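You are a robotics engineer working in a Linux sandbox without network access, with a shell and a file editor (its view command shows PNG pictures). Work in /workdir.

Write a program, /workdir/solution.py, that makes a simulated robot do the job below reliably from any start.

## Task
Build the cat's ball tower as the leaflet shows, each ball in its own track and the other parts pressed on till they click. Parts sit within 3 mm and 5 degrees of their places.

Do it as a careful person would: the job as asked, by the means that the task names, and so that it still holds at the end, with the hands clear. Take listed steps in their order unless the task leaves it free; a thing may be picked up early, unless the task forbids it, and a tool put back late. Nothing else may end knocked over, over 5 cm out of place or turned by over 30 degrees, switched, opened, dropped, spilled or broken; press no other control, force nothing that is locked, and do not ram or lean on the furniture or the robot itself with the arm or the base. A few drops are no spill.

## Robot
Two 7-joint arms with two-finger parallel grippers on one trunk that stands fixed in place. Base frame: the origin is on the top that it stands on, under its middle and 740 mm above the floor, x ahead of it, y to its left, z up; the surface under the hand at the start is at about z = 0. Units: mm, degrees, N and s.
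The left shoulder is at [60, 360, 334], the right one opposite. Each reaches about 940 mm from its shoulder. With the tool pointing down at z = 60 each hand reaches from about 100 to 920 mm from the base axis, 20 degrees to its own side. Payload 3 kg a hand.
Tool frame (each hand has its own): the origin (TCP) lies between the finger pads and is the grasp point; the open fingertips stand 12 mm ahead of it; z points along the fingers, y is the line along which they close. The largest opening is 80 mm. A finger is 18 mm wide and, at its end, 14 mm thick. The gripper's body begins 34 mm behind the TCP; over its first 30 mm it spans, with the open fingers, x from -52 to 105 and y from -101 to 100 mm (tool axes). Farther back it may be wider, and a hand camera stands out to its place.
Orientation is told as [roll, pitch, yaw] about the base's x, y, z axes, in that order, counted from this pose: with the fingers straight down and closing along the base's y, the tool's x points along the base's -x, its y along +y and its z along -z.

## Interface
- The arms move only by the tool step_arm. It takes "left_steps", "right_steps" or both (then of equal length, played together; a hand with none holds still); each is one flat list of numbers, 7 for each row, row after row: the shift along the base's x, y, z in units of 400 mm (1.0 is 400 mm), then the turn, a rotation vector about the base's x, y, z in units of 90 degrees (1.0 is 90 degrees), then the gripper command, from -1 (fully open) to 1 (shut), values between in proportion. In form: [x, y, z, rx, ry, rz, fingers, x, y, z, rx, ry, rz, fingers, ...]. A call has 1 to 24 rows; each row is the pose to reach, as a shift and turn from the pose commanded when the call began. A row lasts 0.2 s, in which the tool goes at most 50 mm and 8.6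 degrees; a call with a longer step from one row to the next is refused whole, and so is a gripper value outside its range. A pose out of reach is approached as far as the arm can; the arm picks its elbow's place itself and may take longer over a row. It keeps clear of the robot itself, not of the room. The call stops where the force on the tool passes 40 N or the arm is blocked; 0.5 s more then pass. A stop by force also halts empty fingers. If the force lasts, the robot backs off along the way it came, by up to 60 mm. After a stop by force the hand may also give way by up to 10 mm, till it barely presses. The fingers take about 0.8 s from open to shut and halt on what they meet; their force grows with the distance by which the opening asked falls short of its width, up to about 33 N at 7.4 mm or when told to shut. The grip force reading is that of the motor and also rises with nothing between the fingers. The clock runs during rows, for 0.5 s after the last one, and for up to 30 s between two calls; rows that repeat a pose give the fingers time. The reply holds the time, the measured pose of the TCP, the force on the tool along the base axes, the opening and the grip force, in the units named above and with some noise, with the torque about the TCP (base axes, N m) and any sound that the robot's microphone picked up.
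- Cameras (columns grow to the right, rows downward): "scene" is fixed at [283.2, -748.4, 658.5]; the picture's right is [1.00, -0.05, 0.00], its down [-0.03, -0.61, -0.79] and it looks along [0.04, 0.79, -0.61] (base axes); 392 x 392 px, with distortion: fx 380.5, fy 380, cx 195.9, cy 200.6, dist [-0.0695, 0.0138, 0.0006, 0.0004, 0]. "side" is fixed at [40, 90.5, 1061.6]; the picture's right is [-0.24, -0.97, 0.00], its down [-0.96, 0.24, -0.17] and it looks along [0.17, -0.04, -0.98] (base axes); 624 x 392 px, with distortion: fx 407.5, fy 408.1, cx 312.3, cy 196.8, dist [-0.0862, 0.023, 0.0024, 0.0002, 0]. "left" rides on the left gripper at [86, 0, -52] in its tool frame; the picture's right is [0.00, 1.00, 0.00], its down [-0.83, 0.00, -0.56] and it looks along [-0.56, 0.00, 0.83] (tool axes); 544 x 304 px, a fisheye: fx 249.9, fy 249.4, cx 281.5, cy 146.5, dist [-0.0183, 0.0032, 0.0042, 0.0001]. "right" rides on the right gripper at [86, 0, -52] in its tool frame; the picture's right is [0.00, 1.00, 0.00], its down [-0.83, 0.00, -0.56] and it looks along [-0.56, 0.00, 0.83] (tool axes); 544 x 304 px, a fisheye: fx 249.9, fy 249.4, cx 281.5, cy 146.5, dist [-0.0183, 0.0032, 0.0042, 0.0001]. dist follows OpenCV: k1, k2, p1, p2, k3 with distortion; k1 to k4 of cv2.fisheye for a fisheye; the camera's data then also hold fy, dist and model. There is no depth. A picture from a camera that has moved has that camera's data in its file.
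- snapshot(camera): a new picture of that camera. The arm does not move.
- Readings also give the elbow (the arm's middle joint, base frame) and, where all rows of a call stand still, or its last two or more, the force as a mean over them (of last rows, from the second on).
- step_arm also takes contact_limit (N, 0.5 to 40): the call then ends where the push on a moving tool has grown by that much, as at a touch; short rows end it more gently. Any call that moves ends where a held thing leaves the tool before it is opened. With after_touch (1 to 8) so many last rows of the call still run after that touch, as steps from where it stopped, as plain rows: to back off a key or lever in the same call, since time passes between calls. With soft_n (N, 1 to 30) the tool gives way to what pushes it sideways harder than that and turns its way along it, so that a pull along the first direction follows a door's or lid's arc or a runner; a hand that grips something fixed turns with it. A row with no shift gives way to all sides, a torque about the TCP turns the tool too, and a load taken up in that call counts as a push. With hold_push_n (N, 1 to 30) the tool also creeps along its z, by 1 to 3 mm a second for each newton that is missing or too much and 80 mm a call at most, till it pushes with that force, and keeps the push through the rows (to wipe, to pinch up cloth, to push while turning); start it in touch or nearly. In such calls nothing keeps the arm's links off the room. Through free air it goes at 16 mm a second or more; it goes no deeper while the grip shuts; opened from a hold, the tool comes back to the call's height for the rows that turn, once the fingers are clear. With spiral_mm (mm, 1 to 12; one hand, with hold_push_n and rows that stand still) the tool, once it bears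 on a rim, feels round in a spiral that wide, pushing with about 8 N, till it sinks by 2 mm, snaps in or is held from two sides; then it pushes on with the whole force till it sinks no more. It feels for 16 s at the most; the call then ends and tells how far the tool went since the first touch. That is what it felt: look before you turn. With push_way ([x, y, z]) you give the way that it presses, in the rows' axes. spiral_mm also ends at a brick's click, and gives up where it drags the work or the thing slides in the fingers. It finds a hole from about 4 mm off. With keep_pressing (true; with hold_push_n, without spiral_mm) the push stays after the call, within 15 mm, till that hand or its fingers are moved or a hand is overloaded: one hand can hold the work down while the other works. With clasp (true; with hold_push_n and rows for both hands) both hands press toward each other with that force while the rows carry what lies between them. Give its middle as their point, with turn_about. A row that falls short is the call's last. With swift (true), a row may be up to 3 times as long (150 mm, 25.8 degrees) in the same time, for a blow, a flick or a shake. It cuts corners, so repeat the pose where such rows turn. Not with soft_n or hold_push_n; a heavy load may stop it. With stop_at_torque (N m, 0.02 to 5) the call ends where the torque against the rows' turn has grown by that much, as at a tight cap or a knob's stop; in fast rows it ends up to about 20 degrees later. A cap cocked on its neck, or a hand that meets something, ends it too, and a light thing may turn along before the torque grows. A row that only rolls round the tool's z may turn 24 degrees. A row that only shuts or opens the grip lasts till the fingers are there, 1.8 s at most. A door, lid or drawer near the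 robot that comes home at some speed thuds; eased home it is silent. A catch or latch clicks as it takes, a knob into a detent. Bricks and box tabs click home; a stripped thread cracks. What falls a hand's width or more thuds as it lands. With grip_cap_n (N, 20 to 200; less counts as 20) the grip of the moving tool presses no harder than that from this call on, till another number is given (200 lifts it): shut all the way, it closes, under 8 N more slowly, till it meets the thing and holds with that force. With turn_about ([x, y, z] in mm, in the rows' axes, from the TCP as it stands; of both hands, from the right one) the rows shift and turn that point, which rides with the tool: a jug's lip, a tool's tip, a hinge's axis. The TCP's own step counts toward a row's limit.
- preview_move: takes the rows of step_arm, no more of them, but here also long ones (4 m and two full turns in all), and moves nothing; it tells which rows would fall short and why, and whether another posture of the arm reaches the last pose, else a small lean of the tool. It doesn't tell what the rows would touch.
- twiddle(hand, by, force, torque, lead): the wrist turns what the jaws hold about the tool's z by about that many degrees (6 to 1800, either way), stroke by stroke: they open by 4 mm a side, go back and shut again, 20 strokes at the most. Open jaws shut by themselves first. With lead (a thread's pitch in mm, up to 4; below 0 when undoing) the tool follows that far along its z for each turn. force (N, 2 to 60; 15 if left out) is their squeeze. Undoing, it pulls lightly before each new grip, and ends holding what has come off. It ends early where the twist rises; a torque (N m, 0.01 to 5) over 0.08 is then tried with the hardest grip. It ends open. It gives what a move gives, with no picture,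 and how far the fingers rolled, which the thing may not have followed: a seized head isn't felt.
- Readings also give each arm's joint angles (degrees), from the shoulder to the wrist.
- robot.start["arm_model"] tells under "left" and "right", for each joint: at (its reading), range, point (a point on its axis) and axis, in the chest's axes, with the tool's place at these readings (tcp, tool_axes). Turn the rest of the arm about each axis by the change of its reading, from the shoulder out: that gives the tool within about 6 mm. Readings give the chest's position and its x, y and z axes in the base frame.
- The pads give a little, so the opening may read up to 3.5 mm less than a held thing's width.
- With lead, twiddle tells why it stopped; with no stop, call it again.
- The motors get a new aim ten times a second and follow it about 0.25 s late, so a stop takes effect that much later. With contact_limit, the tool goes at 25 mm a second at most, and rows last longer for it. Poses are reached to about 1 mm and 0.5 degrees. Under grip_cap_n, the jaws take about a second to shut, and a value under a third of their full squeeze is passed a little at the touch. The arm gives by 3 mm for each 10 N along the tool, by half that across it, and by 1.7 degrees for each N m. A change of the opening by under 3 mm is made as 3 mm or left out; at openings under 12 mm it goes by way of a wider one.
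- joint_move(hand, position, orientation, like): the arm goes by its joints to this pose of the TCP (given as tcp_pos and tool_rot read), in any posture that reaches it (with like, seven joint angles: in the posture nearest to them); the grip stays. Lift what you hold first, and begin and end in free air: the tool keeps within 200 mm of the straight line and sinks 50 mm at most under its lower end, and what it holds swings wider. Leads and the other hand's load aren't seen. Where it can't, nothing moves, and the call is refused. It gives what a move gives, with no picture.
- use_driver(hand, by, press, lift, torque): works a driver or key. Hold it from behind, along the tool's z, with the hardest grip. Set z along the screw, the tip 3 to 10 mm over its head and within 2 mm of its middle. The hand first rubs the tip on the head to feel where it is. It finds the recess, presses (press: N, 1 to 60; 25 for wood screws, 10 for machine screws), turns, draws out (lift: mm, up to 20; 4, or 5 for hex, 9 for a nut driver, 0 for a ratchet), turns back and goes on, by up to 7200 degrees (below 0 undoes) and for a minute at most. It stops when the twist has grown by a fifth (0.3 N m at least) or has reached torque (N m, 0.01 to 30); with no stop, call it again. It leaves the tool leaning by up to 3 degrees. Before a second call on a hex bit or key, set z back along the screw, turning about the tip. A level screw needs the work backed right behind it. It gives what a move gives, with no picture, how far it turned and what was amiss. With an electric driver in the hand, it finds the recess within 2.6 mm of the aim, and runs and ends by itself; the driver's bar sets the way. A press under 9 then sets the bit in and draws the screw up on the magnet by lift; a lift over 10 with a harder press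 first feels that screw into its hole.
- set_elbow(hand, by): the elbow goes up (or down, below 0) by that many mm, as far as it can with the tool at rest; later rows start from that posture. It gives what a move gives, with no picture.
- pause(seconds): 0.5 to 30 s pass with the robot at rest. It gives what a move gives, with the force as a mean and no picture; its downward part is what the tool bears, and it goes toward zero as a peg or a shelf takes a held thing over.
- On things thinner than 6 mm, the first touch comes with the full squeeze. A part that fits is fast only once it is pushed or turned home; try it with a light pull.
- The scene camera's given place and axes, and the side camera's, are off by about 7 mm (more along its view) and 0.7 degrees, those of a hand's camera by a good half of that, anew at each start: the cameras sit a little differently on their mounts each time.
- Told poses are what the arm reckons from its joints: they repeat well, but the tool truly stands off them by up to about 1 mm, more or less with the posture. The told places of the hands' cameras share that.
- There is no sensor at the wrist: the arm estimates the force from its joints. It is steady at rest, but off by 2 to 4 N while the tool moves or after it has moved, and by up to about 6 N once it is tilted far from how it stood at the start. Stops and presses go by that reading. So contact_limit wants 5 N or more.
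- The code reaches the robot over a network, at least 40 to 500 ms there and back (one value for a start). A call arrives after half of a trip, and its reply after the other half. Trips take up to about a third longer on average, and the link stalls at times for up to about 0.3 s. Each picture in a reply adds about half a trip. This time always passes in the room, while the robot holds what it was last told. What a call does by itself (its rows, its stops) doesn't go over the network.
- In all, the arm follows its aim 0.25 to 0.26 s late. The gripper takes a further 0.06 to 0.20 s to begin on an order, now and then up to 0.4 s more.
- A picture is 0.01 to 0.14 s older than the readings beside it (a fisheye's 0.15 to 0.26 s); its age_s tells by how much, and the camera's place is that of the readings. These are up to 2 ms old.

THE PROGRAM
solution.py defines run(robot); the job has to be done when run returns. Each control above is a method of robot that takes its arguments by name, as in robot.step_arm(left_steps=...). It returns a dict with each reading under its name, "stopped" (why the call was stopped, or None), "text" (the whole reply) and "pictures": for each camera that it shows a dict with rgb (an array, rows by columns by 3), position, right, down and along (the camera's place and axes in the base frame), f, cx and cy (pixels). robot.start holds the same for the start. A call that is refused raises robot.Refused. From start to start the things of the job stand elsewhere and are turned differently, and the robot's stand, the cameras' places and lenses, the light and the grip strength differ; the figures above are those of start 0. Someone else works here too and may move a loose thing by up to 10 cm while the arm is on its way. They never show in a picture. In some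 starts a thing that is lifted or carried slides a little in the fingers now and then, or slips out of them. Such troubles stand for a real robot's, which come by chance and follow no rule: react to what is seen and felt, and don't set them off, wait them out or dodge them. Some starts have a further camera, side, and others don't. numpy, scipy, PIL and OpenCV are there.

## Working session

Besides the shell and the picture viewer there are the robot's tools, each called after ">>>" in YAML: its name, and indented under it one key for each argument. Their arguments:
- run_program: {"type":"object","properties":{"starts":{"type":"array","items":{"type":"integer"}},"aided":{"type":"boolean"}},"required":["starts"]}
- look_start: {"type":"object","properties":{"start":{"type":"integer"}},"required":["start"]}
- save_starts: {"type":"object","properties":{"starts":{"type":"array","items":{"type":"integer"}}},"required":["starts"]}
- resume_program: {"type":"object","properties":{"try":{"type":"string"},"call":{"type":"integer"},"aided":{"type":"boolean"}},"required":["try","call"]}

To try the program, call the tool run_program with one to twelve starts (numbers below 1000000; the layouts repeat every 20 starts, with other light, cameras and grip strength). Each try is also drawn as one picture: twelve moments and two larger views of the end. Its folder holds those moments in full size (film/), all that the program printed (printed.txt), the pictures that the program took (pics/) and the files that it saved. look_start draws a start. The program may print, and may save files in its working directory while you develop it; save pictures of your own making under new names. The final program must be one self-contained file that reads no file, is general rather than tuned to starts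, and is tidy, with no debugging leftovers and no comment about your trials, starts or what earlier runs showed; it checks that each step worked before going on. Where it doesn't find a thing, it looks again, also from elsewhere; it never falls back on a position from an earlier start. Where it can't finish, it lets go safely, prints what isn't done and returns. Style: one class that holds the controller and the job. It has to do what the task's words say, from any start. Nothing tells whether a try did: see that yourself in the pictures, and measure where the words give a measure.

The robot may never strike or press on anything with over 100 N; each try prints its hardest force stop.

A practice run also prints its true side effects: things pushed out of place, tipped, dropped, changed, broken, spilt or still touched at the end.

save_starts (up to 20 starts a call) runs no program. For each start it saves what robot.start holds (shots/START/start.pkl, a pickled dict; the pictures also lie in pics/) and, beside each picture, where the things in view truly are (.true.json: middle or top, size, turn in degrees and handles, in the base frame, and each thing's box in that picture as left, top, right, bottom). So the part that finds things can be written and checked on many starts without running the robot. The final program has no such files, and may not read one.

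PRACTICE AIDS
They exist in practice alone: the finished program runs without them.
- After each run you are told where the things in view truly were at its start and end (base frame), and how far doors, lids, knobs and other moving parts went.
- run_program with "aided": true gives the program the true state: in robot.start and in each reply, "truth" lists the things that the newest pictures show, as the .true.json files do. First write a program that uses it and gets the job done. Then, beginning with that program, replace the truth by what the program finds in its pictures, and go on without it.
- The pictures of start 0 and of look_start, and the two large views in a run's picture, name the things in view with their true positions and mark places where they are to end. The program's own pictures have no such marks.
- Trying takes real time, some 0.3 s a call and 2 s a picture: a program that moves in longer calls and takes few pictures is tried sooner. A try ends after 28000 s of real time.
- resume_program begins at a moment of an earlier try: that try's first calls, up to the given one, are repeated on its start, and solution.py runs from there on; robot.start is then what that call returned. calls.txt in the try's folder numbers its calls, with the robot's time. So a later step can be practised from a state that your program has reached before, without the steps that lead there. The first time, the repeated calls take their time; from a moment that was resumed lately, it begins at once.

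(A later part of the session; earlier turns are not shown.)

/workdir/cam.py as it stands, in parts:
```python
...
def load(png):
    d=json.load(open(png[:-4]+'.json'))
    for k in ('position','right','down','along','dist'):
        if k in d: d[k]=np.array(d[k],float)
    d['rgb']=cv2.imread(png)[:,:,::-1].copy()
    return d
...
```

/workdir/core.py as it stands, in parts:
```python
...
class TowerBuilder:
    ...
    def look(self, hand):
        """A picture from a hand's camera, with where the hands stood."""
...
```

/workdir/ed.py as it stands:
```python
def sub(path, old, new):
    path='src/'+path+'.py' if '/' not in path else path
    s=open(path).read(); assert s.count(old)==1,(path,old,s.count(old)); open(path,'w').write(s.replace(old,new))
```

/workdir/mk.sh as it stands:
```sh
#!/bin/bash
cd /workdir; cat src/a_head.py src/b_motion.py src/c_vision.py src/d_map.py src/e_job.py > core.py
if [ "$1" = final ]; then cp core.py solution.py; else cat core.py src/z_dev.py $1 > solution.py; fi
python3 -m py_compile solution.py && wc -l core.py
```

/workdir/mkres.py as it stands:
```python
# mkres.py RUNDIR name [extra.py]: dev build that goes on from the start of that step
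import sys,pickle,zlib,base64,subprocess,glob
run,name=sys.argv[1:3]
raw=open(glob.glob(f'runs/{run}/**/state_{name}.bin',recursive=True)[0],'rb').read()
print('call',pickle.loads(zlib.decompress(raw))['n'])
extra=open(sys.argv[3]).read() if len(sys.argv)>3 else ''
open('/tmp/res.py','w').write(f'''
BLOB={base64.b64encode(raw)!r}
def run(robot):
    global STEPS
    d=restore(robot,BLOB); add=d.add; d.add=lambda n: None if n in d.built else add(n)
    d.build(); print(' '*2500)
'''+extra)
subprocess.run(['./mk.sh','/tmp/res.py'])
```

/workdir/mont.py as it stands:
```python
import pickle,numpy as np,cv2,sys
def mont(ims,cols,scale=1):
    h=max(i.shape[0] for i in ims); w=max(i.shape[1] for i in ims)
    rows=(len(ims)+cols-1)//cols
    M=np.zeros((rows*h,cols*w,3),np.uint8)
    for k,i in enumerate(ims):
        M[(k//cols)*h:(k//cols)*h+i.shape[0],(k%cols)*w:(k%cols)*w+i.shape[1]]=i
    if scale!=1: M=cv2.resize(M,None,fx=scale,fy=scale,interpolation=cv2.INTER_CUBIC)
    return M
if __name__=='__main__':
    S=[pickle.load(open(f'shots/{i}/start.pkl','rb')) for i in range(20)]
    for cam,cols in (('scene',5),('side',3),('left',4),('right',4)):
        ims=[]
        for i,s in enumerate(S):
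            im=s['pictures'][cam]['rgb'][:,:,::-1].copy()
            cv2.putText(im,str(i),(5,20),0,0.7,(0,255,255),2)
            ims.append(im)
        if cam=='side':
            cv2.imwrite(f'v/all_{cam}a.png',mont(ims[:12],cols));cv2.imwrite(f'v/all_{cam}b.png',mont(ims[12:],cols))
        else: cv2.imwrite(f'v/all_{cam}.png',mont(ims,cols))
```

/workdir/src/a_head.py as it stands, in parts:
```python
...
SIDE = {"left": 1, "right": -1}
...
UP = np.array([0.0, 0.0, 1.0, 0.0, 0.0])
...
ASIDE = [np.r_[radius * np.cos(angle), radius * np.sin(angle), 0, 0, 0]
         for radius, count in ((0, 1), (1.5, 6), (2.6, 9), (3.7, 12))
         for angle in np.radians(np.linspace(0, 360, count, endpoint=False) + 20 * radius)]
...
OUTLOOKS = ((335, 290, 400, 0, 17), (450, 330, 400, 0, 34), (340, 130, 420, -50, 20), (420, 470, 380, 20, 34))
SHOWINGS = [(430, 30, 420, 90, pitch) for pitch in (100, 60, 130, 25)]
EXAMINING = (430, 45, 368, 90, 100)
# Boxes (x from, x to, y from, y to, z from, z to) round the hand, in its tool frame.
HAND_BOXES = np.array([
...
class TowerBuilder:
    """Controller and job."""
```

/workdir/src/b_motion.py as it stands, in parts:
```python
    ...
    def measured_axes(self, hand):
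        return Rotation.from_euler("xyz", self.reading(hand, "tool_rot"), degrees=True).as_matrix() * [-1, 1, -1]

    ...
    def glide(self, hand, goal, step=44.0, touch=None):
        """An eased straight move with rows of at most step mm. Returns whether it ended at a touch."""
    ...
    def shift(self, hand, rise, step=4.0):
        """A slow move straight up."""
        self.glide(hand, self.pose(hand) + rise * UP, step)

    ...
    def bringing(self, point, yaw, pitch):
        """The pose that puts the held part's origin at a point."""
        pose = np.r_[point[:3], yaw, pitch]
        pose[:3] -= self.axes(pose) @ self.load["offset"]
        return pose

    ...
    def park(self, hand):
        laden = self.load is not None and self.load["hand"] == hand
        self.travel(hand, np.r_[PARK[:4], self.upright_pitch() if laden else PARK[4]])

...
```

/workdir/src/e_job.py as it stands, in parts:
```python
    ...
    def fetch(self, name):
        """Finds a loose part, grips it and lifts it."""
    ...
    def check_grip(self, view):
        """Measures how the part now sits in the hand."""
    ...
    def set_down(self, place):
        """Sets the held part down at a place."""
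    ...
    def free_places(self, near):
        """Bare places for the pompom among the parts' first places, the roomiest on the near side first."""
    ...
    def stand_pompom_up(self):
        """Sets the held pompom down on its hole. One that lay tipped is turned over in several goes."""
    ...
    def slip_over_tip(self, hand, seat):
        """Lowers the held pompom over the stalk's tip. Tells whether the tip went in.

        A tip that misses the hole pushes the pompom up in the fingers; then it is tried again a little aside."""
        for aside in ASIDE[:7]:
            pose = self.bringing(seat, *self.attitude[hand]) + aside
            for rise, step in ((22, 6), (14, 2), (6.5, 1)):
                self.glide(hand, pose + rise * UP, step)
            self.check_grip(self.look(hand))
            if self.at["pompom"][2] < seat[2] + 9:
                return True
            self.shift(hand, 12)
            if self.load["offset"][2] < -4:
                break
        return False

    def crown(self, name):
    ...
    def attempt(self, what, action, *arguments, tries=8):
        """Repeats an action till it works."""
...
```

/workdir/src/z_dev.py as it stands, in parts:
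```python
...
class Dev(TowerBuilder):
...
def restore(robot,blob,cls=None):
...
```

>>> resume_program:
  try: "036_start36"
  call: 253
  aided: true

```text
start 36: the program ran to its end; ended at 824 s after 208 calls; force stops 1, the hardest at 40 N; side effects: none; picture: runs/039_start36/film.png
truly, at the start (base frame, mm): cat tower base middle [365.0, -30.0, 34.0], turned -92.0 degrees; track ball middle [279.0, 270.0, 22.0], turned -90.0 degrees; track ball middle [280.0, 195.0, 22.0], turned -90.0 degrees; track ball middle [279.0, 345.0, 22.0], turned -90.0 degrees; middle ball track middle [434.0, 281.0, 32.0], turned -90.0 degrees; upper ball track middle [461.0, -400.0, 32.0], turned -85.0 degrees; tower roof middle [306.0, -326.0, 22.0], turned -85.0 degrees; spring stalk middle [303.0, -460.0, 58.0], turned -85.0 degrees; felt pompom middle [519.0, -38.0, 17.0], turned -99.0 degrees; cat tower leaflet middle [672.0, 32.0, 133.0], turned -94.0 degrees; first cat tower tray middle [384.0, 261.0, 6.0], turned -90.0 degrees; blue t-shirt middle [399.0, 505.0, 39.0], its own corners (two of the hem, then the upper outer ends) [[403.0, 428.0, 7.0], [372.0, 511.0, 2.0], [499.0, 525.0, 1.0], [327.0, 449.0, 3.0]], the middle of its top edge [474.0, 566.0, 7.0], 15% lying open; second cat tower tray middle [390.0, -367.0, 9.0], turned -85.0 degrees
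truly, at the end (base frame, mm): cat tower base middle [365.0, -30.0, 34.0], turned -92.0 degrees; track ball middle [298.0, 10.0, 33.0], turned -120.0 degrees; track ball middle [310.0, 3.0, 77.0], turned -104.0 degrees; track ball middle [320.0, -3.0, 121.0], turned -82.0 degrees; middle ball track middle [365.0, -30.0, 84.0], turned -120.0 degrees; upper ball track middle [365.0, -30.0, 128.0], turned -55.0 degrees; tower roof middle [365.0, -30.0, 162.0], turned -55.0 degrees; spring stalk middle [365.0, -30.0, 220.0], turned -39.0 degrees; felt pompom middle [365.0, -30.0, 277.0], turned 8.0 degrees; blue t-shirt middle [399.0, 505.0, 39.0], its own corners (two of the hem, then the upper outer ends) [[403.0, 428.0, 7.0], [372.0, 511.0, 2.0], [499.0, 525.0, 1.0], [327.0, 449.0, 3.0]], the middle of its top edge [474.0, 566.0, 7.0], 15% lying open; second cat tower tray middle [390.0, -367.0, 9.0], turned -85.0 degrees; first cat tower tray middle [383.0, 257.0, 6.0], turned -90.0 degrees
```

```bash
cd /workdir && grep -vE "^\s*$" runs/039_start36/printed.txt | cut -c1-210 | head -90
```

```text
== [253] t=451.8 add pompom
    [259] fit pompom l1 [389.67 246.56  20.27  -0.     0.  ] 1.00 err [-0.33  0.56  0.27] tilt 59
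    [261] fit pompom l2 [389.84 246.57  19.88  -0.    -0.  ] 0.94 err [-0.16  0.57 -0.12] tilt 59
   [266] t=471.3 step_arm ['stopped in row 1 (left hand): the held thing left the tool; the commanded pose is now the measured one']
  [266] hold pompom off [-0.19 -0.    6.72] axis [-0.    0.01 -1.  ] w 33.1 pose [389.6 246.5  26.6 -15.    0. ]
    [271] fit pompom l1 [365.18 -31.   320.79  -0.36  -0.03] 0.71 err [ 1.18  0.   -1.21] tilt 59
  [271] hold pompom off [-0.72 -0.59  6.61] axis [-0.    0.01 -1.  ] w 33.1 pose [364.8 -30.1 327.4 -30.   -0.2]
    [271] fit roof l1 [364.93 -29.64 144.    -0.    -0.01] 1.00 err [-0.07  0.36 -0.  ] tilt 0
    [271] fit stalk l1 [364.94 -29.8  167.85  -0.02  -0.04] 0.98 err [-0.06  0.2  -0.65] tilt 0
    [275] fit pompom l1 [365.73 -30.85 286.09  -0.18   0.68] 0.81 err [ 1.73 -0.85 -1.91] tilt 65
    [275] fit pompom l1 [365.03 -30.56 287.07  -0.18   0.68] 0.76 err [ 1.03 -0.56 -0.93] tilt 65
  [275] hold pompom off [-0.85 -0.38  3.23] axis [-0.    0.01 -1.  ] w 33.1 pose [364.5 -29.8 290.3 -30.   -0.2]
    [280] fit pompom l1 [367.05 -29.73 286.18  -0.41  -0.11] 0.78 err [ 2.05 -0.73 -1.82] tilt 63
    [280] fit pompom l1 [366.5  -29.44 287.03  -0.41  -0.11] 0.74 err [ 1.5  -0.44 -0.97] tilt 63
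  [280] hold pompom off [-0.9  -0.57 -0.33] axis [-0.    0.01 -1.  ] w 33.1 pose [366.  -28.5 286.7 -30.   -0.2]
    [285] fit pompom l1 [365.12 -28.83 285.72  -0.31   0.06] 0.82 err [ 2.12 -0.83 -2.28] tilt 61
    [285] fit pompom l1 [364.76 -28.58 286.36  -0.31   0.06] 0.82 err [ 1.76 -0.58 -1.64] tilt 61
  [285] hold pompom off [-1.08 -0.52 -3.45] axis [-0.    0.01 -1.  ] w 33.1 pose [364.1 -27.6 282.9 -30.   -0.2]
    [290] fit pompom l1 [363.97 -29.47 285.88  -0.2    0.46] 0.77 err [ 1.97 -1.47 -2.12] tilt 61
    [290] fit pompom l1 [363.65 -29.33 286.46  -0.2    0.46] 0.83 err [ 1.65 -1.33 -1.54] tilt 61
  [290] hold pompom off [-0.8  -0.73 -6.56] axis [-0.    0.01 -1.  ] w 33.1 pose [363.3 -28.3 279.9 -30.   -0.2]
    [296] fit pompom l1 [ 430.73   36.36  417.12 -100.     -0.89] 0.51 err [-0.27 -2.64 -1.88] tilt 112
  [296] hole left None tilt est None [112]
  [299] hole right None tilt est None [112]
    [302] fit pompom r1 [430.9   37.9  426.09 -60.4   -0.06] 0.92 err [-0.1   0.9   1.09] tilt 91
  [302] hole right [-0.79 -0.61 -0.04] tilt est 87.5 [91]
    [307] fit pompom l1 [390.42 246.43  45.13  53.99  -1.78] 0.82 err [ 2.42 -0.57 -0.87] tilt 58
  [307] hold pompom off [-0.97 -0.61 -6.56] axis [-0.26 -0.79 -0.55] w 33.1 pose [390.5 247.   38.5 -15.   -8. ]
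   [309] t=546.5 step_arm ['stopped in row 2 (left hand): the force on the tool passed its limit at 40 N (the readings are from after the stop); the commanded pose is now the mea']
  [311] set down pompom [389.56 246.1   24.13  54.27  -2.16]
    [315] fit pompom l1 [396.43 237.04  19.8   -0.     0.  ] 1.00 err [-0.57  1.04 -0.2 ] tilt 104
    [317] fit pompom l2 [396.51 236.44  20.94  -0.     0.  ] 1.00 err [-0.49  0.44  0.94] tilt 104
  [322] hold pompom off [0.29 0.   7.36] axis [-0.  0. -1.] w 33.1 pose [397.  236.7  28.3  90.    0. ]
    [326] fit pompom l1 [ 430.53   23.17  421.46 -100.6    -0.39] 0.80 err [-0.47  0.17  0.46] tilt 15
  [326] hole left None tilt est None [15]
    [329] fit pompom r1 [ 432.34   21.98  421.64 -100.6    -0.39] 0.51 err [ 1.34 -1.02  0.64] tilt 15
  [329] hole right None tilt est None [15]
    [332] fit pompom r1 [430.87  25.6  415.91 -60.     0.02] 0.73 err [ 0.87  2.6  -0.09] tilt 46
  [332] hole right None tilt est None [46]
    [335] fit pompom r1 [ 431.29   26.92  424.45 -130.09   -1.5 ] 0.91 err [0.29 1.92 0.45] tilt 29
  [335] hole right None tilt est None [29]
    [338] fit pompom r1 [430.65  31.78 412.89 -25.2    0.1 ] 0.66 err [ 0.65  4.78 -0.11] tilt 80
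  [338] hole right None tilt est None [80]
    [343] fit pompom l1 [390.56 244.95  44.57 -63.22  63.74] 0.96 err [ 0.56 -1.05  0.57] tilt 50
  [343] hold pompom off [-0.54 -0.39  7.15] axis [-0.  1.  0.] w 33.1 pose [394.8 241.2  49.  -45.   56. ]
  [347] set down pompom [390.53 245.72  17.38 -63.61  63.99]
    [352] fit pompom l1 [391.12 250.92  19.28  -0.     0.  ] 1.00 err [ 1.12 -1.08 -0.72] tilt 59
    [354] fit pompom l2 [390.79 250.98  20.84  -0.     0.  ] 1.00 err [ 0.79 -1.02  0.84] tilt 59
  [359] hold pompom off [-4.64  0.    7.13] axis [ 0.76  0.   -0.65] w 33.4 pose [392.4 252.8  29.   45.   50. ]
    [364] fit pompom l1 [429.78  22.43 417.28 -50.6    0.1 ] 0.85 err [ 0.78 -0.57  1.28] tilt 70
  [364] hole left None tilt est None [70]
    [367] fit pompom r1 [430.44  24.77 416.85 -50.6    0.1 ] 0.79 err [1.44 1.77 0.85] tilt 70
  [367] hole right None tilt est None [70]
    [370] fit pompom r1 [431.53  28.22 412.39 -10.3   -0.12] 0.59 err [1.53 2.22 0.39] tilt 60
  [370] hole right None tilt est None [60]
    [373] fit pompom r1 [429.98  23.47 421.   -80.2   -0.42] 0.77 err [0.98 1.47 1.  ] tilt 83
  [373] hole right None tilt est None [83]
    [376] fit pompom r1 [430.57  34.6  411.69  24.5   -0.38] 0.89 err [ 1.57  3.6  -0.31] tilt 64
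  [376] hole right None tilt est None [64]
    [381] fit pompom l1 [389.89 245.47  44.99 -63.6   63.52] 0.98 err [-1.11 -1.53 -0.01] tilt 60
  [381] hold pompom off [-5.06 -0.33  7.17] axis [-0.  1.  0.] w 33.4 pose [392.3 243.5  53.2 -45.   56. ]
  [385] set down pompom [389.85 246.61  15.81 -63.69  63.36]
    [389] fit pompom l1 [388.64 248.04  19.93   0.     0.  ] 1.00 err [-0.36  0.04 -0.07] tilt 59
    [391] fit pompom l2 [389.06 248.37  21.28   0.    -0.  ] 0.84 err [0.06 0.37 1.28] tilt 59
  [396] hold pompom off [ 0.32 -0.    7.12] axis [-0.  0. -1.] w 33.4 pose [ 388.7  248.3   28.4 -135.     0. ]
   [398] t=704.1 preview_move ['left hand would fall short: row 8, 9, 10 (row 8: joint 2, 7 at its end (1 is at the shoulder); short by 4.0 mm and 30.0 degrees; another posture of th']
   [399] t=704.1 preview_move ['left hand would fall short: row 9, 10, 11 (row 9: joint 2, 7 at its end (1 is at the shoulder); short by 3.0 mm and 31.0 degrees; another posture of t']
    [404] fit pompom l1 [429.41  22.82 421.74 -99.99  -1.25] 0.71 err [-0.59 -0.18  0.74] tilt 41
  [404] hole left None tilt est None [41]
    [407] fit pompom r1 [431.36  21.49 421.82 -99.99  -1.25] 0.61 err [ 1.36 -1.51  0.82] tilt 41
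  [407] hole right None tilt est None [41]
    [410] fit pompom r1 [431.11  25.75 415.09 -60.3   -0.27] 0.76 err [0.11 2.75 0.09] tilt 1
  [410] hole right None tilt est None [1]
    [413] fit pompom r1 [ 430.49   26.25  425.29 -130.4    -0.75] 0.86 err [0.49 1.25 1.29] tilt 71
  [413] hole right [ 0.06 -0.95 -0.3 ] tilt est 72.5 [71]
    [419] fit pompom l1 [389.53 245.58  44.47  -3.59   0.82] 0.86 err [-0.47 -0.42  0.47] tilt 3
  [419] hold pompom off [-0.55  0.08  7.6 ] axis [ 0.84  0.06 -0.53] w 33.4 pose [393.7 241.3  49.2 -45.   56. ]
  [423] set down pompom [390.33 246.28  16.77  -3.82   1.08]
adding the pompom part: the pompom didn't find the stalk's tip
== [423] t=755.8 add pompom
    [427] fit pompom l1 [390.88 245.19  19.27  -0.     0.  ] 1.00 err [-0.12 -0.81 -0.73] tilt 0
    [429] fit pompom l2 [390.85 244.83  19.95  -0.     0.  ] 1.00 err [-0.15 -1.17 -0.05] tilt 0
   [433] t=773.9 step_arm ['stopped in row 1 (left hand): the held thing left the tool; the commanded pose is now the measured one']
  [434] hold pompom off [ 0.16 -0.    7.15] axis [-0. -0. -1.] w 33.1 pose [390.5 245.1  27.1  75.    0. ]
    [439] fit pompom l1 [366.81 -30.   321.04   0.17  -0.1 ] 0.87 err [ 0.81 -1.   -0.96] tilt 0
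    [439] fit pompom l1 [367.53 -30.39 320.5    0.17  -0.1 ] 0.89 err [ 1.53 -1.39 -1.5 ] tilt 0
  [439] hold pompom off [-2.39  0.1   8.3 ] axis [-0. -0. -1.] w 33.1 pose [365.4 -29.3 328.8 -30.   -0. ]
    [439] fit roof l1 [365.18 -29.66 144.02  -0.    -0.01] 1.00 err [0.18 0.34 0.02] tilt 0
    [439] fit stalk l1 [365.21 -29.79 167.89  -0.    -0.04] 0.95 err [ 0.21  0.21 -0.61] tilt 0
    [443] fit pompom l1 [365.36 -30.3  282.41   0.12  -0.18] 0.89 err [ 1.36 -1.3  -1.59] tilt 4
```

View /workdir/runs/039_start36/film.png

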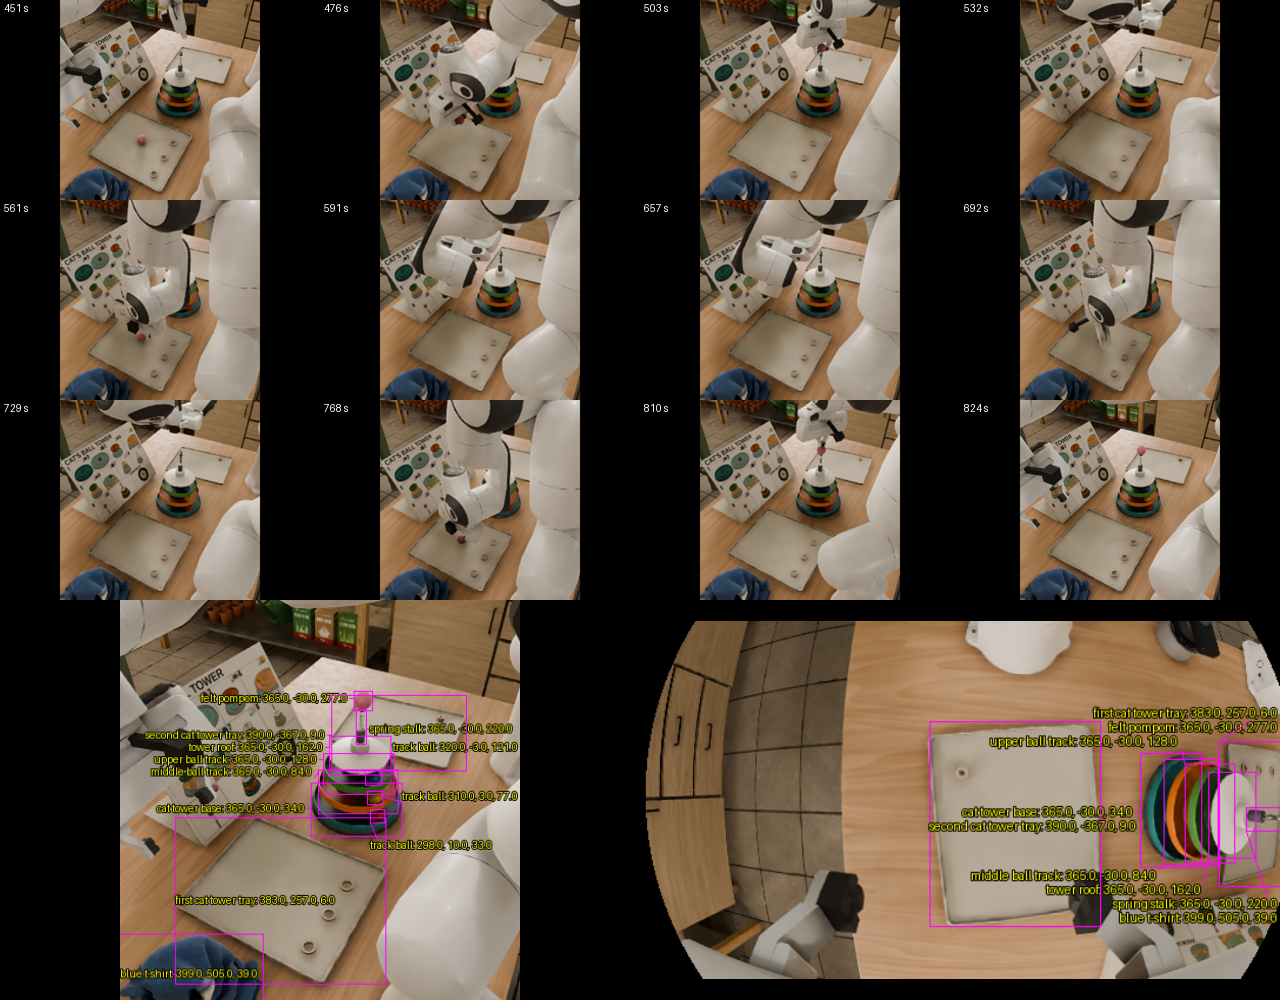

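```bash
cd /workdir && for r in runs/03[0-6]_*; do echo -n "$r: "; awk '/add pompom/{f=1} f&&/hold pompom off/{printf "%s ", $0}' $r/printed.txt | grep -oE "off \[[^]]*\]" | awk '{gsub(/[\[\]]/,""); printf "%s ", $NF}'; echo; done | head -40; awk '/add pompom/{f=1} f' runs/030_start0/printed.txt | cut -c1-200 | head -30
```

```text
runs/030_start0: 6.96 7.65 6.89 
runs/030_start5: 7.1 7.95 8.32 
runs/030_start8: 7.27 7.42 6.89 
runs/031_start120: 6.63 12.12 12.37 
runs/031_start121: 6.73 7.53 7.87 
runs/031_start122: 7.14 6.32 6.17 
runs/031_start123: 7.42 8.44 8.73 
runs/031_start124: 
runs/031_start125: 6.58 7.57 7.75 
runs/031_start126: 7.17 8.15 
runs/031_start127: 7.83 8.8 8.81 
runs/031_start128: 7.13 7.36 7.58 
runs/031_start129: 7.27 8.3 8.65 
runs/032_start124: 7.37 7.47 7.82 
runs/033_start124: 
runs/033_start131: 7.93 7.27 8.12 8.42 
runs/033_start132: 
runs/034_start124: 
runs/035_start20: 
runs/035_start24: 
runs/035_start30: 
runs/035_start31: 
runs/035_start32: 
runs/035_start33: 
runs/035_start34: 
runs/035_start35: 
runs/035_start36: 
runs/035_start37: 
runs/035_start38: 
runs/035_start39: 
runs/036_start20: 7.54 8.3 8.35 
runs/036_start32: 7.26 7.79 7.69 
runs/036_start36: 7.1 7. 3.54 0.38 -3.01 -5.37 -5.52 6.9 7.58 3.07 -1.36 -4.89 -4.8 7.5 7.6 3.89 -0.88 -5.2 -5.27 6.53 5.79 0.79 -3.73 -7.46 -7.81 6.66 6.73 2.3 -2.91 -7.13 -6.72 7.23 7.85 2.79 -1.64 -5.5 -5.43 7.26 7.13 2.55 -1.63 -5.25 -5.45 7.17 6.97 2.83 -1.69 -5.5 -5.51 
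== [312] t=533.5 add pompom
    [317] fit pompom r1 [409.46 -53.18  17.73  -0.     0.  ] 1.00 err [ 0.46 -1.18  1.73] tilt 0
    [319] fit pompom r2 [409.06 -53.31  16.75  -0.    -0.  ] 1.00 err [ 0.06 -1.31  0.75] tilt 0
  [324] hold pompom off [-0.56  0.    6.96] axis [ 0.17 -0.   -0.99] w 33.3 pose [409.  -52.6  23.7 120.   10. ]
    [329] fit pompom r1 [237.9   26.37 320.94   0.37   0.34] 0.89 err [-1.1   0.37 -0.06] tilt 0
  [329] hold pompom off [-0.75  0.73  7.65] axis [ 0.17 -0.   -0.99] w 33.3 pose [238.8  26.  328.6  30.    9.9]
    [329] fit roof r1 [238.68  24.67 144.05   0.    -0.  ] 1.00 err [-0.32 -0.33  0.05] tilt 0
    [329] fit stalk r1 [238.46  24.91 167.9    0.02  -0.04] 1.00 err [-0.54 -0.09 -0.6 ] tilt 0
    [333] fit pompom r1 [236.73  26.23 283.3    0.36   0.56] 0.93 err [-0.27  1.23 -0.7 ] tilt 5
  [333] hold pompom off [-0.72  1.2   6.89] axis [ 0.17 -0.   -0.99] w 33.3 pose [237.8  25.4 290.2  30.    9.9]
  [333] probe [0. 0.] 6.9973838750813115 [-0.72  1.2   6.89]
  [341] touch None [236.9  26.2 307.7  30.    0. ] [ 0.1 -0.1  4.5]
   [343] t=589.5 step_arm ['heard: snap']
  [344] pressed 1 [236.8  26.4 306.5  30.    0. ] [-0.8 -0.1  6.3] 0.0
    [348] fit pompom r1 [237.97  24.78 277.16  -0.    -0.  ] 0.96 err [-1.03 -0.22  1.16] tilt 0
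The tower is built.
                                                                                                                                                                                                        
```

```bash
cd /workdir && python3 - <<'EOF'
from ed import sub
sub('a_head','''SHOWINGS = [(430, 30, 420, 90, pitch) for pitch in (100, 60, 130, 25)]
EXAMINING = (430, 45, 368, 90, 100)
''','''SHOWINGS = [(430, 30, 420, yaw, pitch) for yaw, pitch in ((90, 100), (90, 50), (-90, 0), (-90, -45))]
EXAMINING = (430, 70, 368, 90, 100)
''')
sub('e_job','''        A tip that misses the hole pushes the pompom up in the fingers; then it is tried again a little aside."""
        for aside in ASIDE[:7]:
            pose = self.bringing(seat, *self.attitude[hand]) + aside
            for rise, step in ((22, 6), (14, 2), (6.5, 1)):
                self.glide(hand, pose + rise * UP, step)
            self.check_grip(self.look(hand))
            if self.at["pompom"][2] < seat[2] + 9:
                return True
            self.shift(hand, 12)
            if self.load["offset"][2] < -4:
                break
        return False
''','''        A tip that misses the hole pushes the pompom up in the fingers."""
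        pose = self.bringing(seat, *self.attitude[hand])
        for rise, step in ((22, 6), (14, 2), (6.5, 1)):
            self.glide(hand, pose + rise * UP, step)
        self.check_grip(self.look(hand))
        return self.at["pompom"][2] < seat[2] + 9
''')
EOF
cat > exp30.py <<'EOF'
def run(robot):
    d=restore(robot,BLOB); rng=np.random.default_rng(SEED)
    def tilt():
        d.look(d.worker); return [t['tilt'] for t in d.truth if 'pompom' in t['name']]
    Dev.fit=TowerBuilder.fit; Dev.hold=TowerBuilder.hold
    for case in CASES:
        try:
            for k in range(case):
                way=rng.uniform(0,2*np.pi) if k==0 or rng.random()<.3 else way
                d.at['pompom'][3:]=70*np.cos(way),70*np.sin(way)
                lean=d.at['pompom'].copy(); ax=d.tilt(lean)[:,2]
                d.fetch('pompom'); h=d.worker=d.load['hand']; d.load['axis']=ax@d.measured_axes(h)
                d.set_down(d.free_places(d.home)[0]-2.5*UP)
            d.at['pompom'][3:]=0
            t0=d.readings['t']; print('CASE',case,'tilt',tilt())
            d.fetch('pompom'); d.stand_pompom_up()
            print('END tilt',tilt(),'time',d.readings['t']-t0)
        except RuntimeError as e: print('ERR',e)
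    d.attempt('add',d.add,'pompom')
    for h in SIDE: d.park(h)
    print(' '*2500)
EOF
(echo "SEED=1;CASES=(0,1,2,3,2)"; cat exp30.py) > /tmp/e.py; python3 mkres.py 036_start20 pompom /tmp/e.py
```

```text
1268 core.py
call 222
```

>>> resume_program:
  try: "036_start20"
  call: 222
  aided: true

```text
start 20: the program crashed; ended at 995 s after 743 calls; force stops 1, the hardest at 52 N; side effects: cat pompom is still touched; picture: runs/040_start20/film.png
truly, at the start (base frame, mm): cat tower base middle [239.0, 24.0, 34.0], turned 101.0 degrees; track ball middle [193.0, 322.0, 22.0], turned -90.0 degrees; track ball middle [193.0, 247.0, 22.0], turned -90.0 degrees; track ball middle [193.0, 397.0, 22.0], turned -90.0 degrees; middle ball track middle [348.0, 332.0, 32.0], turned -90.0 degrees; upper ball track middle [377.0, -297.0, 32.0], turned -88.0 degrees; tower roof middle [226.0, -213.0, 22.0], turned -88.0 degrees; spring stalk middle [215.0, -347.0, 58.0], turned -88.0 degrees; felt pompom middle [409.0, -52.0, 17.0], turned 160.0 degrees; cat tower leaflet middle [586.0, 60.0, 133.0], turned -91.0 degrees; first cat tower tray middle [298.0, 312.0, 6.0], turned -90.0 degrees; blue t-shirt middle [299.0, 555.0, 39.0], its own corners (two of the hem, then the upper outer ends) [[303.0, 478.0, 7.0], [272.0, 561.0, 2.0], [399.0, 575.0, 1.0], [227.0, 499.0, 3.0]], the middle of its top edge [374.0, 616.0, 7.0], 15% lying open; second cat tower tray middle [308.0, -259.0, 9.0], turned -88.0 degrees
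truly, at the end (base frame, mm): cat tower base middle [229.0, 23.0, 34.0], turned 97.0 degrees; track ball middle [251.0, 86.0, 77.0], turned -17.0 degrees; track ball middle [238.0, 77.0, 121.0], turned -146.0 degrees; middle ball track middle [229.0, 23.0, 84.0], turned -124.0 degrees; upper ball track middle [229.0, 23.0, 128.0], turned -62.0 degrees; tower roof middle [229.0, 23.0, 162.0], turned -77.0 degrees; spring stalk middle [229.0, 23.0, 220.0], turned -62.0 degrees; felt pompom middle [431.0, -25.0, 416.0], turned 162.0 degrees; blue t-shirt middle [299.0, 555.0, 39.0], its own corners (two of the hem, then the upper outer ends) [[303.0, 478.0, 7.0], [272.0, 561.0, 2.0], [399.0, 575.0, 1.0], [227.0, 499.0, 3.0]], the middle of its top edge [374.0, 616.0, 7.0], 15% lying open; cat tower leaflet middle [586.0, 60.0, 133.0], turned -91.0 degrees; first cat tower tray middle [298.0, 312.0, 6.0], turned -90.0 degrees
would fall short: row 6, 7, 8 (row 6: the arm would meet the robot's body; short by 7.0 mm and 0.0 degrees; another posture of the arm reac"]
   [956] t=895.8 preview_move ["right hand would fall short: row 7, 8, 9 (row 7: the arm would meet the robot's body; short by 3.0 mm and 3.0 degrees; another posture of the arm reac"]
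   [957] t=895.8 preview_move ["right hand would fall short: row 9 (row 9: the arm would meet the robot's body; short by 44.0 mm and 0.0 degrees; another posture of the arm reaches t"]
   [958] t=895.8 preview_move ["right hand would fall short: row 9 (row 9: the arm would meet the robot's body; short by 44.0 mm and 0.0 degrees; another posture of the arm reaches t"]
   [959] t=895.8 preview_move ["right hand would fall short: row 11 (row 11: the arm would meet the robot's body; short by 44.0 mm and 0.0 degrees; another posture of the arm reaches"]
   [960] t=895.8 preview_move ["right hand would fall short: row 5, 7 (row 5: the arm would meet the robot's body; short by 0.0 mm and 15.0 degrees; another posture of the arm reache"]
   [961] t=895.8 preview_move ["right hand would fall short: row 5, 6, 7 (row 5: the arm would meet the robot's body; short by 7.0 mm and 0.0 degrees; another posture of the arm reac"]
   [962] t=895.8 preview_move ["right hand would fall short: row 7, 8, 9 (row 7: the arm would meet the robot's body; short by 7.0 mm and 7.0 degrees; another posture of the arm reac"]
   [963] t=895.8 preview_move ['right hand would fall short: row 7, 8, 9 (row 7: joint 1, 7 at its end (1 is at the shoulder); short by 1.0 mm and 161.0 degrees; another posture of t']
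   [964] t=895.8 preview_move ['right hand would fall short: row 5, 6, 7, 8, 9 (row 5: joint 7 at its end (1 is at the shoulder); short by 0.0 mm and 143.0 degrees; another posture o']
   [965] t=895.8 preview_move ['right hand would fall short: row 9, 10, 11 (row 9: joint 1, 7 at its end (1 is at the shoulder); short by 10.0 mm and 160.0 degrees; another posture o']
add: the right arm finds no way
Traceback (most recent call last):
  File "solution.py", line 1361, in run
    d.attempt('add',d.add,'pompom')
    ~~~~~~~~~^^^^^^^^^^^^^^^^^^^^^^
  File "solution.py", line 1244, in attempt
    raise RuntimeError(f"gave up {what}")
RuntimeError: gave up add
```

```bash
cd /workdir && grep -vE "^\s*$|left the tool" runs/040_start20/printed.txt | cut -c1-230 | head -70; grep -n "preview" runs/040_start20/calls.txt | head -3 | cut -c1-200
```

```text
CASE 0 tilt [0]
  [239] hole right None tilt est None [100]
  [242] hole left [0.03 0.97 0.23] tilt est 103.5 [100]
  [251] set down pompom [ 306.09 -237.5    16.57    2.12    0.33]
END tilt [0] time 47.599999999999966
  [271] set down pompom [ 305.76 -236.43   17.58    0.26  -14.48]
CASE 1 tilt [59]
  [287] hole right None tilt est None [130]
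  [290] hole left [0.54 0.52 0.66] tilt est 131.6 [130]
  [299] set down pompom [ 306.41 -237.48   15.84   37.84  -25.8 ]
  [315] hole right None tilt est None [31]
  [318] hole left None tilt est None [31]
  [321] hole left None tilt est None [20]
  [327] hole left [-0.08  0.93 -0.35] tilt est 69.4 [69]
  [337] set down pompom [ 305.91 -236.76   16.19    0.31  -13.9 ]
END tilt [0] time 108.89999999999998
ERR the pompom part wasn't where it was expected
  [364] set down pompom [ 306.65 -237.52   16.26    9.7     9.42]
  [383] set down pompom [ 306.52 -236.58   16.29    9.88    9.11]
  [402] set down pompom [ 305.77 -236.97   15.85    9.47    9.33]
CASE 3 tilt [153]
  [418] hole right None tilt est None [117]
  [421] hole left None tilt est None [117]
  [424] hole left None tilt est None [167]
  [430] hole left None tilt est None [143]
  [433] hole left None tilt est None [98]
  [443] set down pompom [ 306.99 -236.52   16.27  -86.89   23.25]
ERR the pompom part has moved
   [451] t=721.9 step_arm ['the right forearm leant on something, up to 8 N']
   [453] t=723.9 step_arm ['the right forearm leant on something, up to 42 N', 'stopped in row 6 (right hand): the arm was blocked (forearm on something outside); the commanded pose is now the measured one']
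ERR the right arm was stopped: stopped in row 6 (right hand): the arm was blocked (forearm on something outside); the commanded pose is now the measured one
== [453] t=723.9 add pompom
   [454] t=725.1 step_arm ['the right forearm leant on something, up to 14 N']
   [456] t=726.2 step_arm ['the right forearm leant on something, up to 9 N']
  [478] hole right None tilt est None [113]
  [481] hole left None tilt est None [113]
  [484] hole left None tilt est None [159]
  [490] hole left None tilt est None [143]
  [493] hole left None tilt est None [101]
  [503] set down pompom [ 303.35 -228.15   18.86  -86.93   23.29]
   [510] t=810.4 step_arm ['the right forearm leant on something, up to 20 N', 'stopped in row 7 (right hand): the arm was blocked (forearm on something outside); the commanded pose is now the measured one']
add: the right arm was stopped: stopped in row 7 (right hand): the arm was blocked (forearm on something outside); the commanded pose is now the measured one
== [510] t=810.4 add pompom
   [511] t=811.5 step_arm ['the right forearm leant on something, up to 11 N']
   [513] t=814.5 step_arm ['the right forearm leant on something, up to 10 N']
  [534] hole right [-0.1  -0.97 -0.23] tilt est 76.8 [37]
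  [541] set down pompom [ 302.99 -227.29   17.51  -45.13 -112.13]
  [556] hole right None tilt est None [24]
  [559] hole left None tilt est None [24]
  [562] hole left None tilt est None [31]
   [563] t=890.1 preview_move ['right hand would fall short: row 5, 6 (row 5: joint 7 at its end (1 is at the shoulder); short by 0.0 mm and 145.0 degrees; another posture of the arm']
   [564] t=890.1 preview_move ['right hand would fall short: row 7, 8 (row 7: joint 7 at its end (1 is at the shoulder); short by 13.0 mm and 142.0 degrees; another posture of the ar']
   [565] t=890.1 preview_move ['right hand would fall short: row 6, 7 (row 6: joint 7 at its end (1 is at the shoulder); short by 0.0 mm and 145.0 degrees; another posture of the arm']
   [566] t=890.1 preview_move ['right hand would fall short: row 5, 6, 7 (row 5: joint 7 at its end (1 is at the shoulder); short by 0.0 mm and 145.0 degrees; another posture of the ']
   [567] t=890.1 preview_move ['right hand would fall short: row 8, 9 (row 8: joint 7 at its end (1 is at the shoulder); short by 8.0 mm and 144.0 degrees; another posture of the arm']
add: the right arm finds no way
== [567] t=890.1 add pompom
   [570] t=895.8 preview_move ["right hand would fall short: row 8 (row 8: the arm would meet the robot's body; short by 46.0 mm and 1.0 degrees; another posture of the arm reaches t"]
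   [571] t=895.8 preview_move ["right hand would fall short: row 6, 7, 8 (row 6: the arm would meet the robot's body; short by 4.0 mm and 1.0 degrees; another posture of the arm reac"]
   [572] t=895.8 preview_move ["right hand would fall short: row 8 (row 8: the arm would meet the robot's body; short by 33.0 mm and 1.0 degrees; another posture of the arm reaches t"]
   [573] t=895.8 preview_move ["right hand would fall short: row 8 (row 8: the arm would meet the robot's body; short by 45.0 mm and 0.0 degrees; another posture of the arm reaches t"]
   [574] t=895.8 preview_move ["right hand would fall short: row 5, 6, 7 (row 5: the arm would meet the robot's body; short by 6.0 mm and 3.0 degrees; another posture of the arm reac"]
   [575] t=895.8 preview_move ["right hand would fall short: row 6, 7, 8 (row 6: the arm would meet the robot's body; short by 10.0 mm and 3.0 degrees; another posture of the arm rea"]
   [576] t=895.8 preview_move ["right hand would fall short: row 8 (row 8: the arm would meet the robot's body; short by 45.0 mm and 0.0 degrees; another posture of the arm reaches t"]
   [577] t=895.8 preview_move ["right hand would fall short: row 8 (row 8: the arm would meet the robot's body; short by 45.0 mm and 0.0 degrees; another posture of the arm reaches t"]
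   [578] t=895.8 preview_move ["right hand would fall short: row 5, 6, 7 (row 5: the arm would meet the robot's body; short by 12.0 mm and 5.0 degrees; another posture of the arm rea"]
   [579] t=895.8 preview_move ["right hand would fall short: row 6, 7, 8 (row 6: the arm would meet the robot's body; short by 7.0 mm and 2.0 degrees; another posture of the arm reac"]
   [580] t=895.8 preview_move ["right hand would fall short: row 8 (row 8: the arm would meet the robot's body; short by 44.0 mm and 0.0 degrees; another posture of the arm reaches t"]
   [581] t=895.8 preview_move ["right hand would fall short: row 10 (row 10: the arm would meet the robot's body; short by 44.0 mm and 0.0 degrees; another posture of the arm reaches"]
   [582] t=895.8 preview_move ["right hand would fall short: row 5, 6, 7 (row 5: the arm would meet the robot's body; short by 17.0 mm and 7.0 degrees; another posture of the arm rea"]
3:3 3.5 s preview_move
6:6 5.7 s preview_move
9:9 13.7 s preview_move
```

```bash
cd /workdir && grep -l "leant" runs/*/printed.txt; ls runs/040_start20/film | head -20; sed -n 485,505p runs/040_start20/calls.txt | cut -c1-150; python3 - <<'EOF'
import pickle,glob
f=glob.glob('shots/*/start.pkl')[0]; s=pickle.load(open(f,'rb')); import pprint; pprint.pprint(s['arm_model']['right'],width=200); print([k for k in s])
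EOF
```

```text
runs/040_start20/printed.txt
00_164s.png
01_197s.png
02_233s.png
03_277s.png
04_326s.png
05_383s.png
06_450s.png
07_532s.png
08_625s.png
09_735s.png
10_862s.png
11_995s.png
485 769.2 s preview_move
486 770.2 s step_arm
487 775.4 s step_arm
488 777.4 s step_arm
489 778.4 s step_arm
490 778.5 s snapshot
491 778.8 s preview_move
492 781.2 s step_arm
493 781.2 s snapshot
494 781.6 s preview_move
495 785.8 s step_arm
496 786.1 s preview_move
497 791.1 s step_arm
498 792.1 s step_arm
499 792.2 s snapshot
500 794.3 s step_arm
501 796.0 s step_arm
502 797.0 s step_arm
503 799.6 s step_arm
504 802.0 s step_arm
505 802.2 s preview_move
{'at': [1.91, -18.57, 4.54, 138.53, 1.68, 60.06, 5.39],
 'axis': [[0.0, 0.0, 1.0], [-0.0333, 0.9994, 0.0], [-0.3182, -0.0106, 0.948], [-0.1082, 0.9938, -0.0252], [0.8622, 0.0812, -0.5001], [-0.0937, 0.9956, 0.0001], [-0.0011, 0.0, -1.0]],
 'point': [[60.0, -360.0, 0.0], [60.0, -360.0, 0.0], [-40.6, -363.3, 299.6], [37.1, -354.2, 325.8], [409.0, -316.8, 205.2], [409.0, -316.8, 205.2], [496.5, -308.5, 98.1]],
 'range': [[-164.0, 164.0], [-99.0, 99.0], [-164.0, 164.0], [6.0, 174.0], [-164.0, 164.0], [-33.0, 179.0], [-209.0, 119.0]],
 'slides': [False, False, False, False, False, False, False],
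 'tcp': [496.4, -308.5, -1.9],
 'tool_axes': [[-1.0, 0.0003, 0.0011], [0.0003, 1.0, 0.0], [-0.0011, 0.0, -1.0]]}
['stopped', 'text', 't', 'left_tcp_pos', 'left_tool_rot', 'left_force', 'left_ft_torque', 'left_grip_width', 'left_finger_force', 'left_joint angles', 'left_elbow', 'right_tcp_pos', 'right_tool_rot', 'right_force', 'right_ft_torque', 'right_grip_width', 'right_finger_force', 'right_joint angles', 'right_elbow', 'chest position', 'chest axes', 'pictures', 'arm_model']
```

View /workdir/runs/040_start20/film.png

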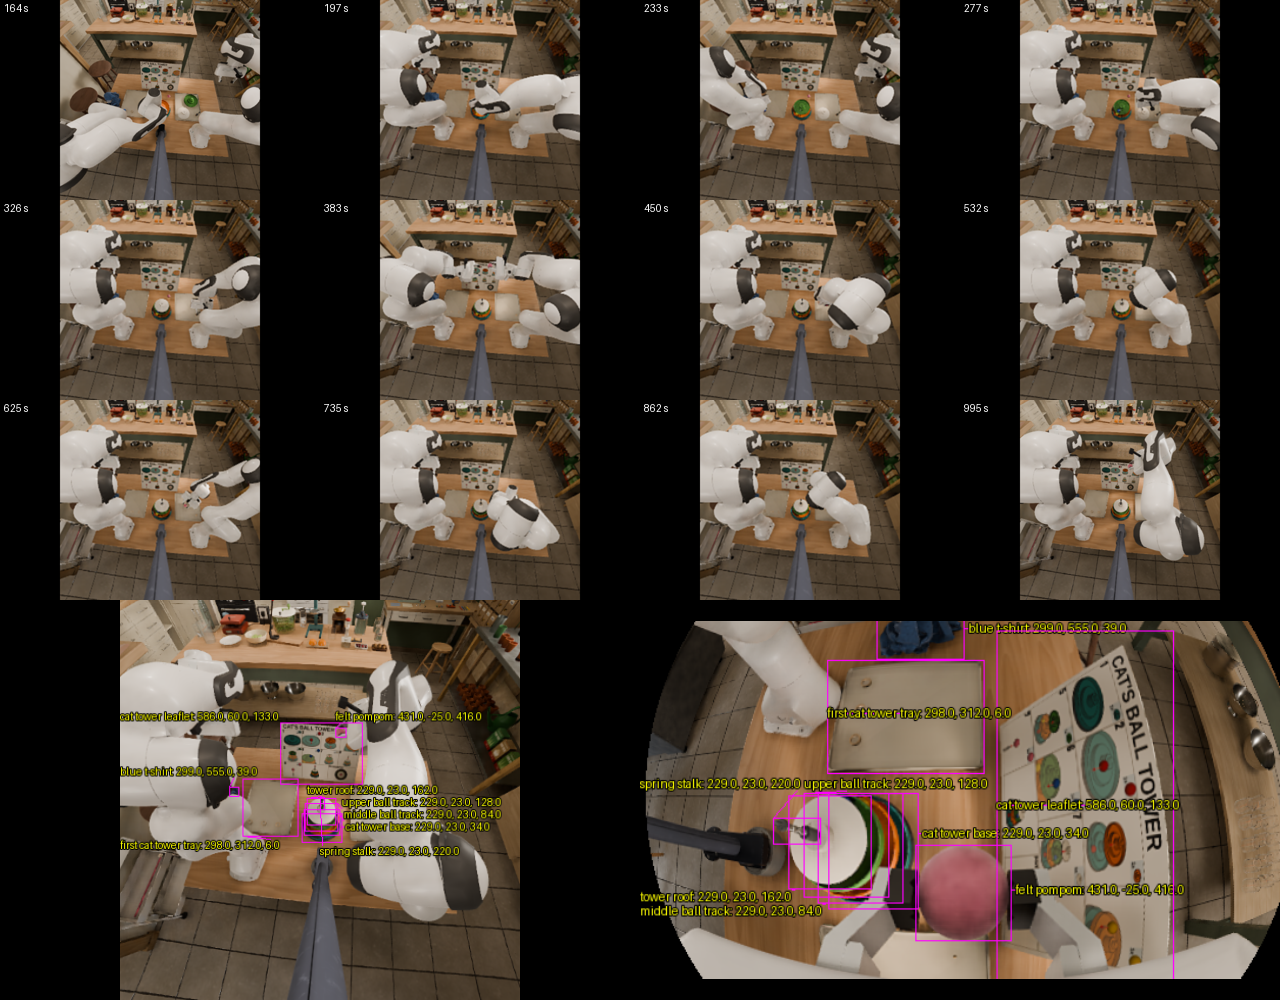

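```bash
cd /workdir && ls runs/040_start20/pics | grep png | tr '\n' ' ' | cut -c1-1200; echo; grep snapshot runs/040_start20/calls.txt | awk '$1>225{printf "%s(%s) ",$1,$2}'
```

```text
262_right.png 263_right.png 267_right.png 269_right.png 280_right.png 284_left.png 289_right.png 294_right.png 299_right.png 301_right.png 310_right.png 316_right.png 320_right.png 322_right.png 332_right.png 335_left.png 340_right.png 349_right.png 351_right.png 362_right.png 365_left.png 368_left.png 374_left.png 381_right.png 386_right.png 390_right.png 393_right.png 397_right.png 399_right.png 409_right.png 417_right.png 419_right.png 429_right.png 437_right.png 439_right.png 449_right.png 454_right.png 458_right.png 460_right.png 470_right.png 473_left.png 476_left.png 482_left.png 485_left.png 492_right.png 500_right.png 505_right.png 511_right.png 513_right.png 524_right.png 528_right.png 532_right.png 535_left.png 538_left.png 545_left.png 548_left.png 554_right.png 564_right.png 569_right.png 572_right.png 582_right.png 586_right.png 590_right.png 593_right.png 602_right.png 604_right.png 613_right.png 616_left.png 619_left.png 

227(359.1) 229(361.4) 239(378.5) 242(383.1) 247(393.6) 252(401.2) 256(408.1) 258(410.3) 267(425.0) 272(432.6) 276(437.3) 278(439.6) 287(455.2) 290(459.8) 295(469.4) 303(484.9) 305(487.3) 315(504.8) 318(509.4) 321(512.4) 327(522.6) 333(533.8) 338(541.5) 342(548.5) 345(552.2) 349(557.8) 351(560.0) 360(573.7) 368(587.1) 370(589.4) 379(603.1) 387(616.9) 389(619.1) 398(635.8) 403(643.4) 407(648.8) 409(651.1) 418(666.6) 421(671.1) 424(674.1) 430(683.7) 433(686.5) 439(698.3) 447(712.5) 452(722.0) 458(729.1) 460(731.3) 470(747.3) 474(753.4) 478(761.4) 481(765.9) 484(768.9) 490(778.5) 493(781.2) 499(792.2) 509(808.3) 514(814.6) 516(816.9) 526(833.0) 530(839.0)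 534(847.1) 537(851.8) 545(864.6) 547(866.9) 556(882.6) 559(887.2) 562(890.2) 
```

```bash
cd /workdir && python3 -c "
from mont import *
ims=[]
for c in ('390_right','393_right','470_right','473_left','482_left','500_right','586_right','362_right','374_left'):
    im=cv2.rotate(cv2.imread(f'runs/040_start20/pics/{c}.png'),cv2.ROTATE_180); cv2.putText(im,c,(5,15),0,.5,(0,255,255),1); ims.append(im)
cv2.imwrite('v/pres.png',mont(ims,3,1.1))"
```

```text
(no output)
```

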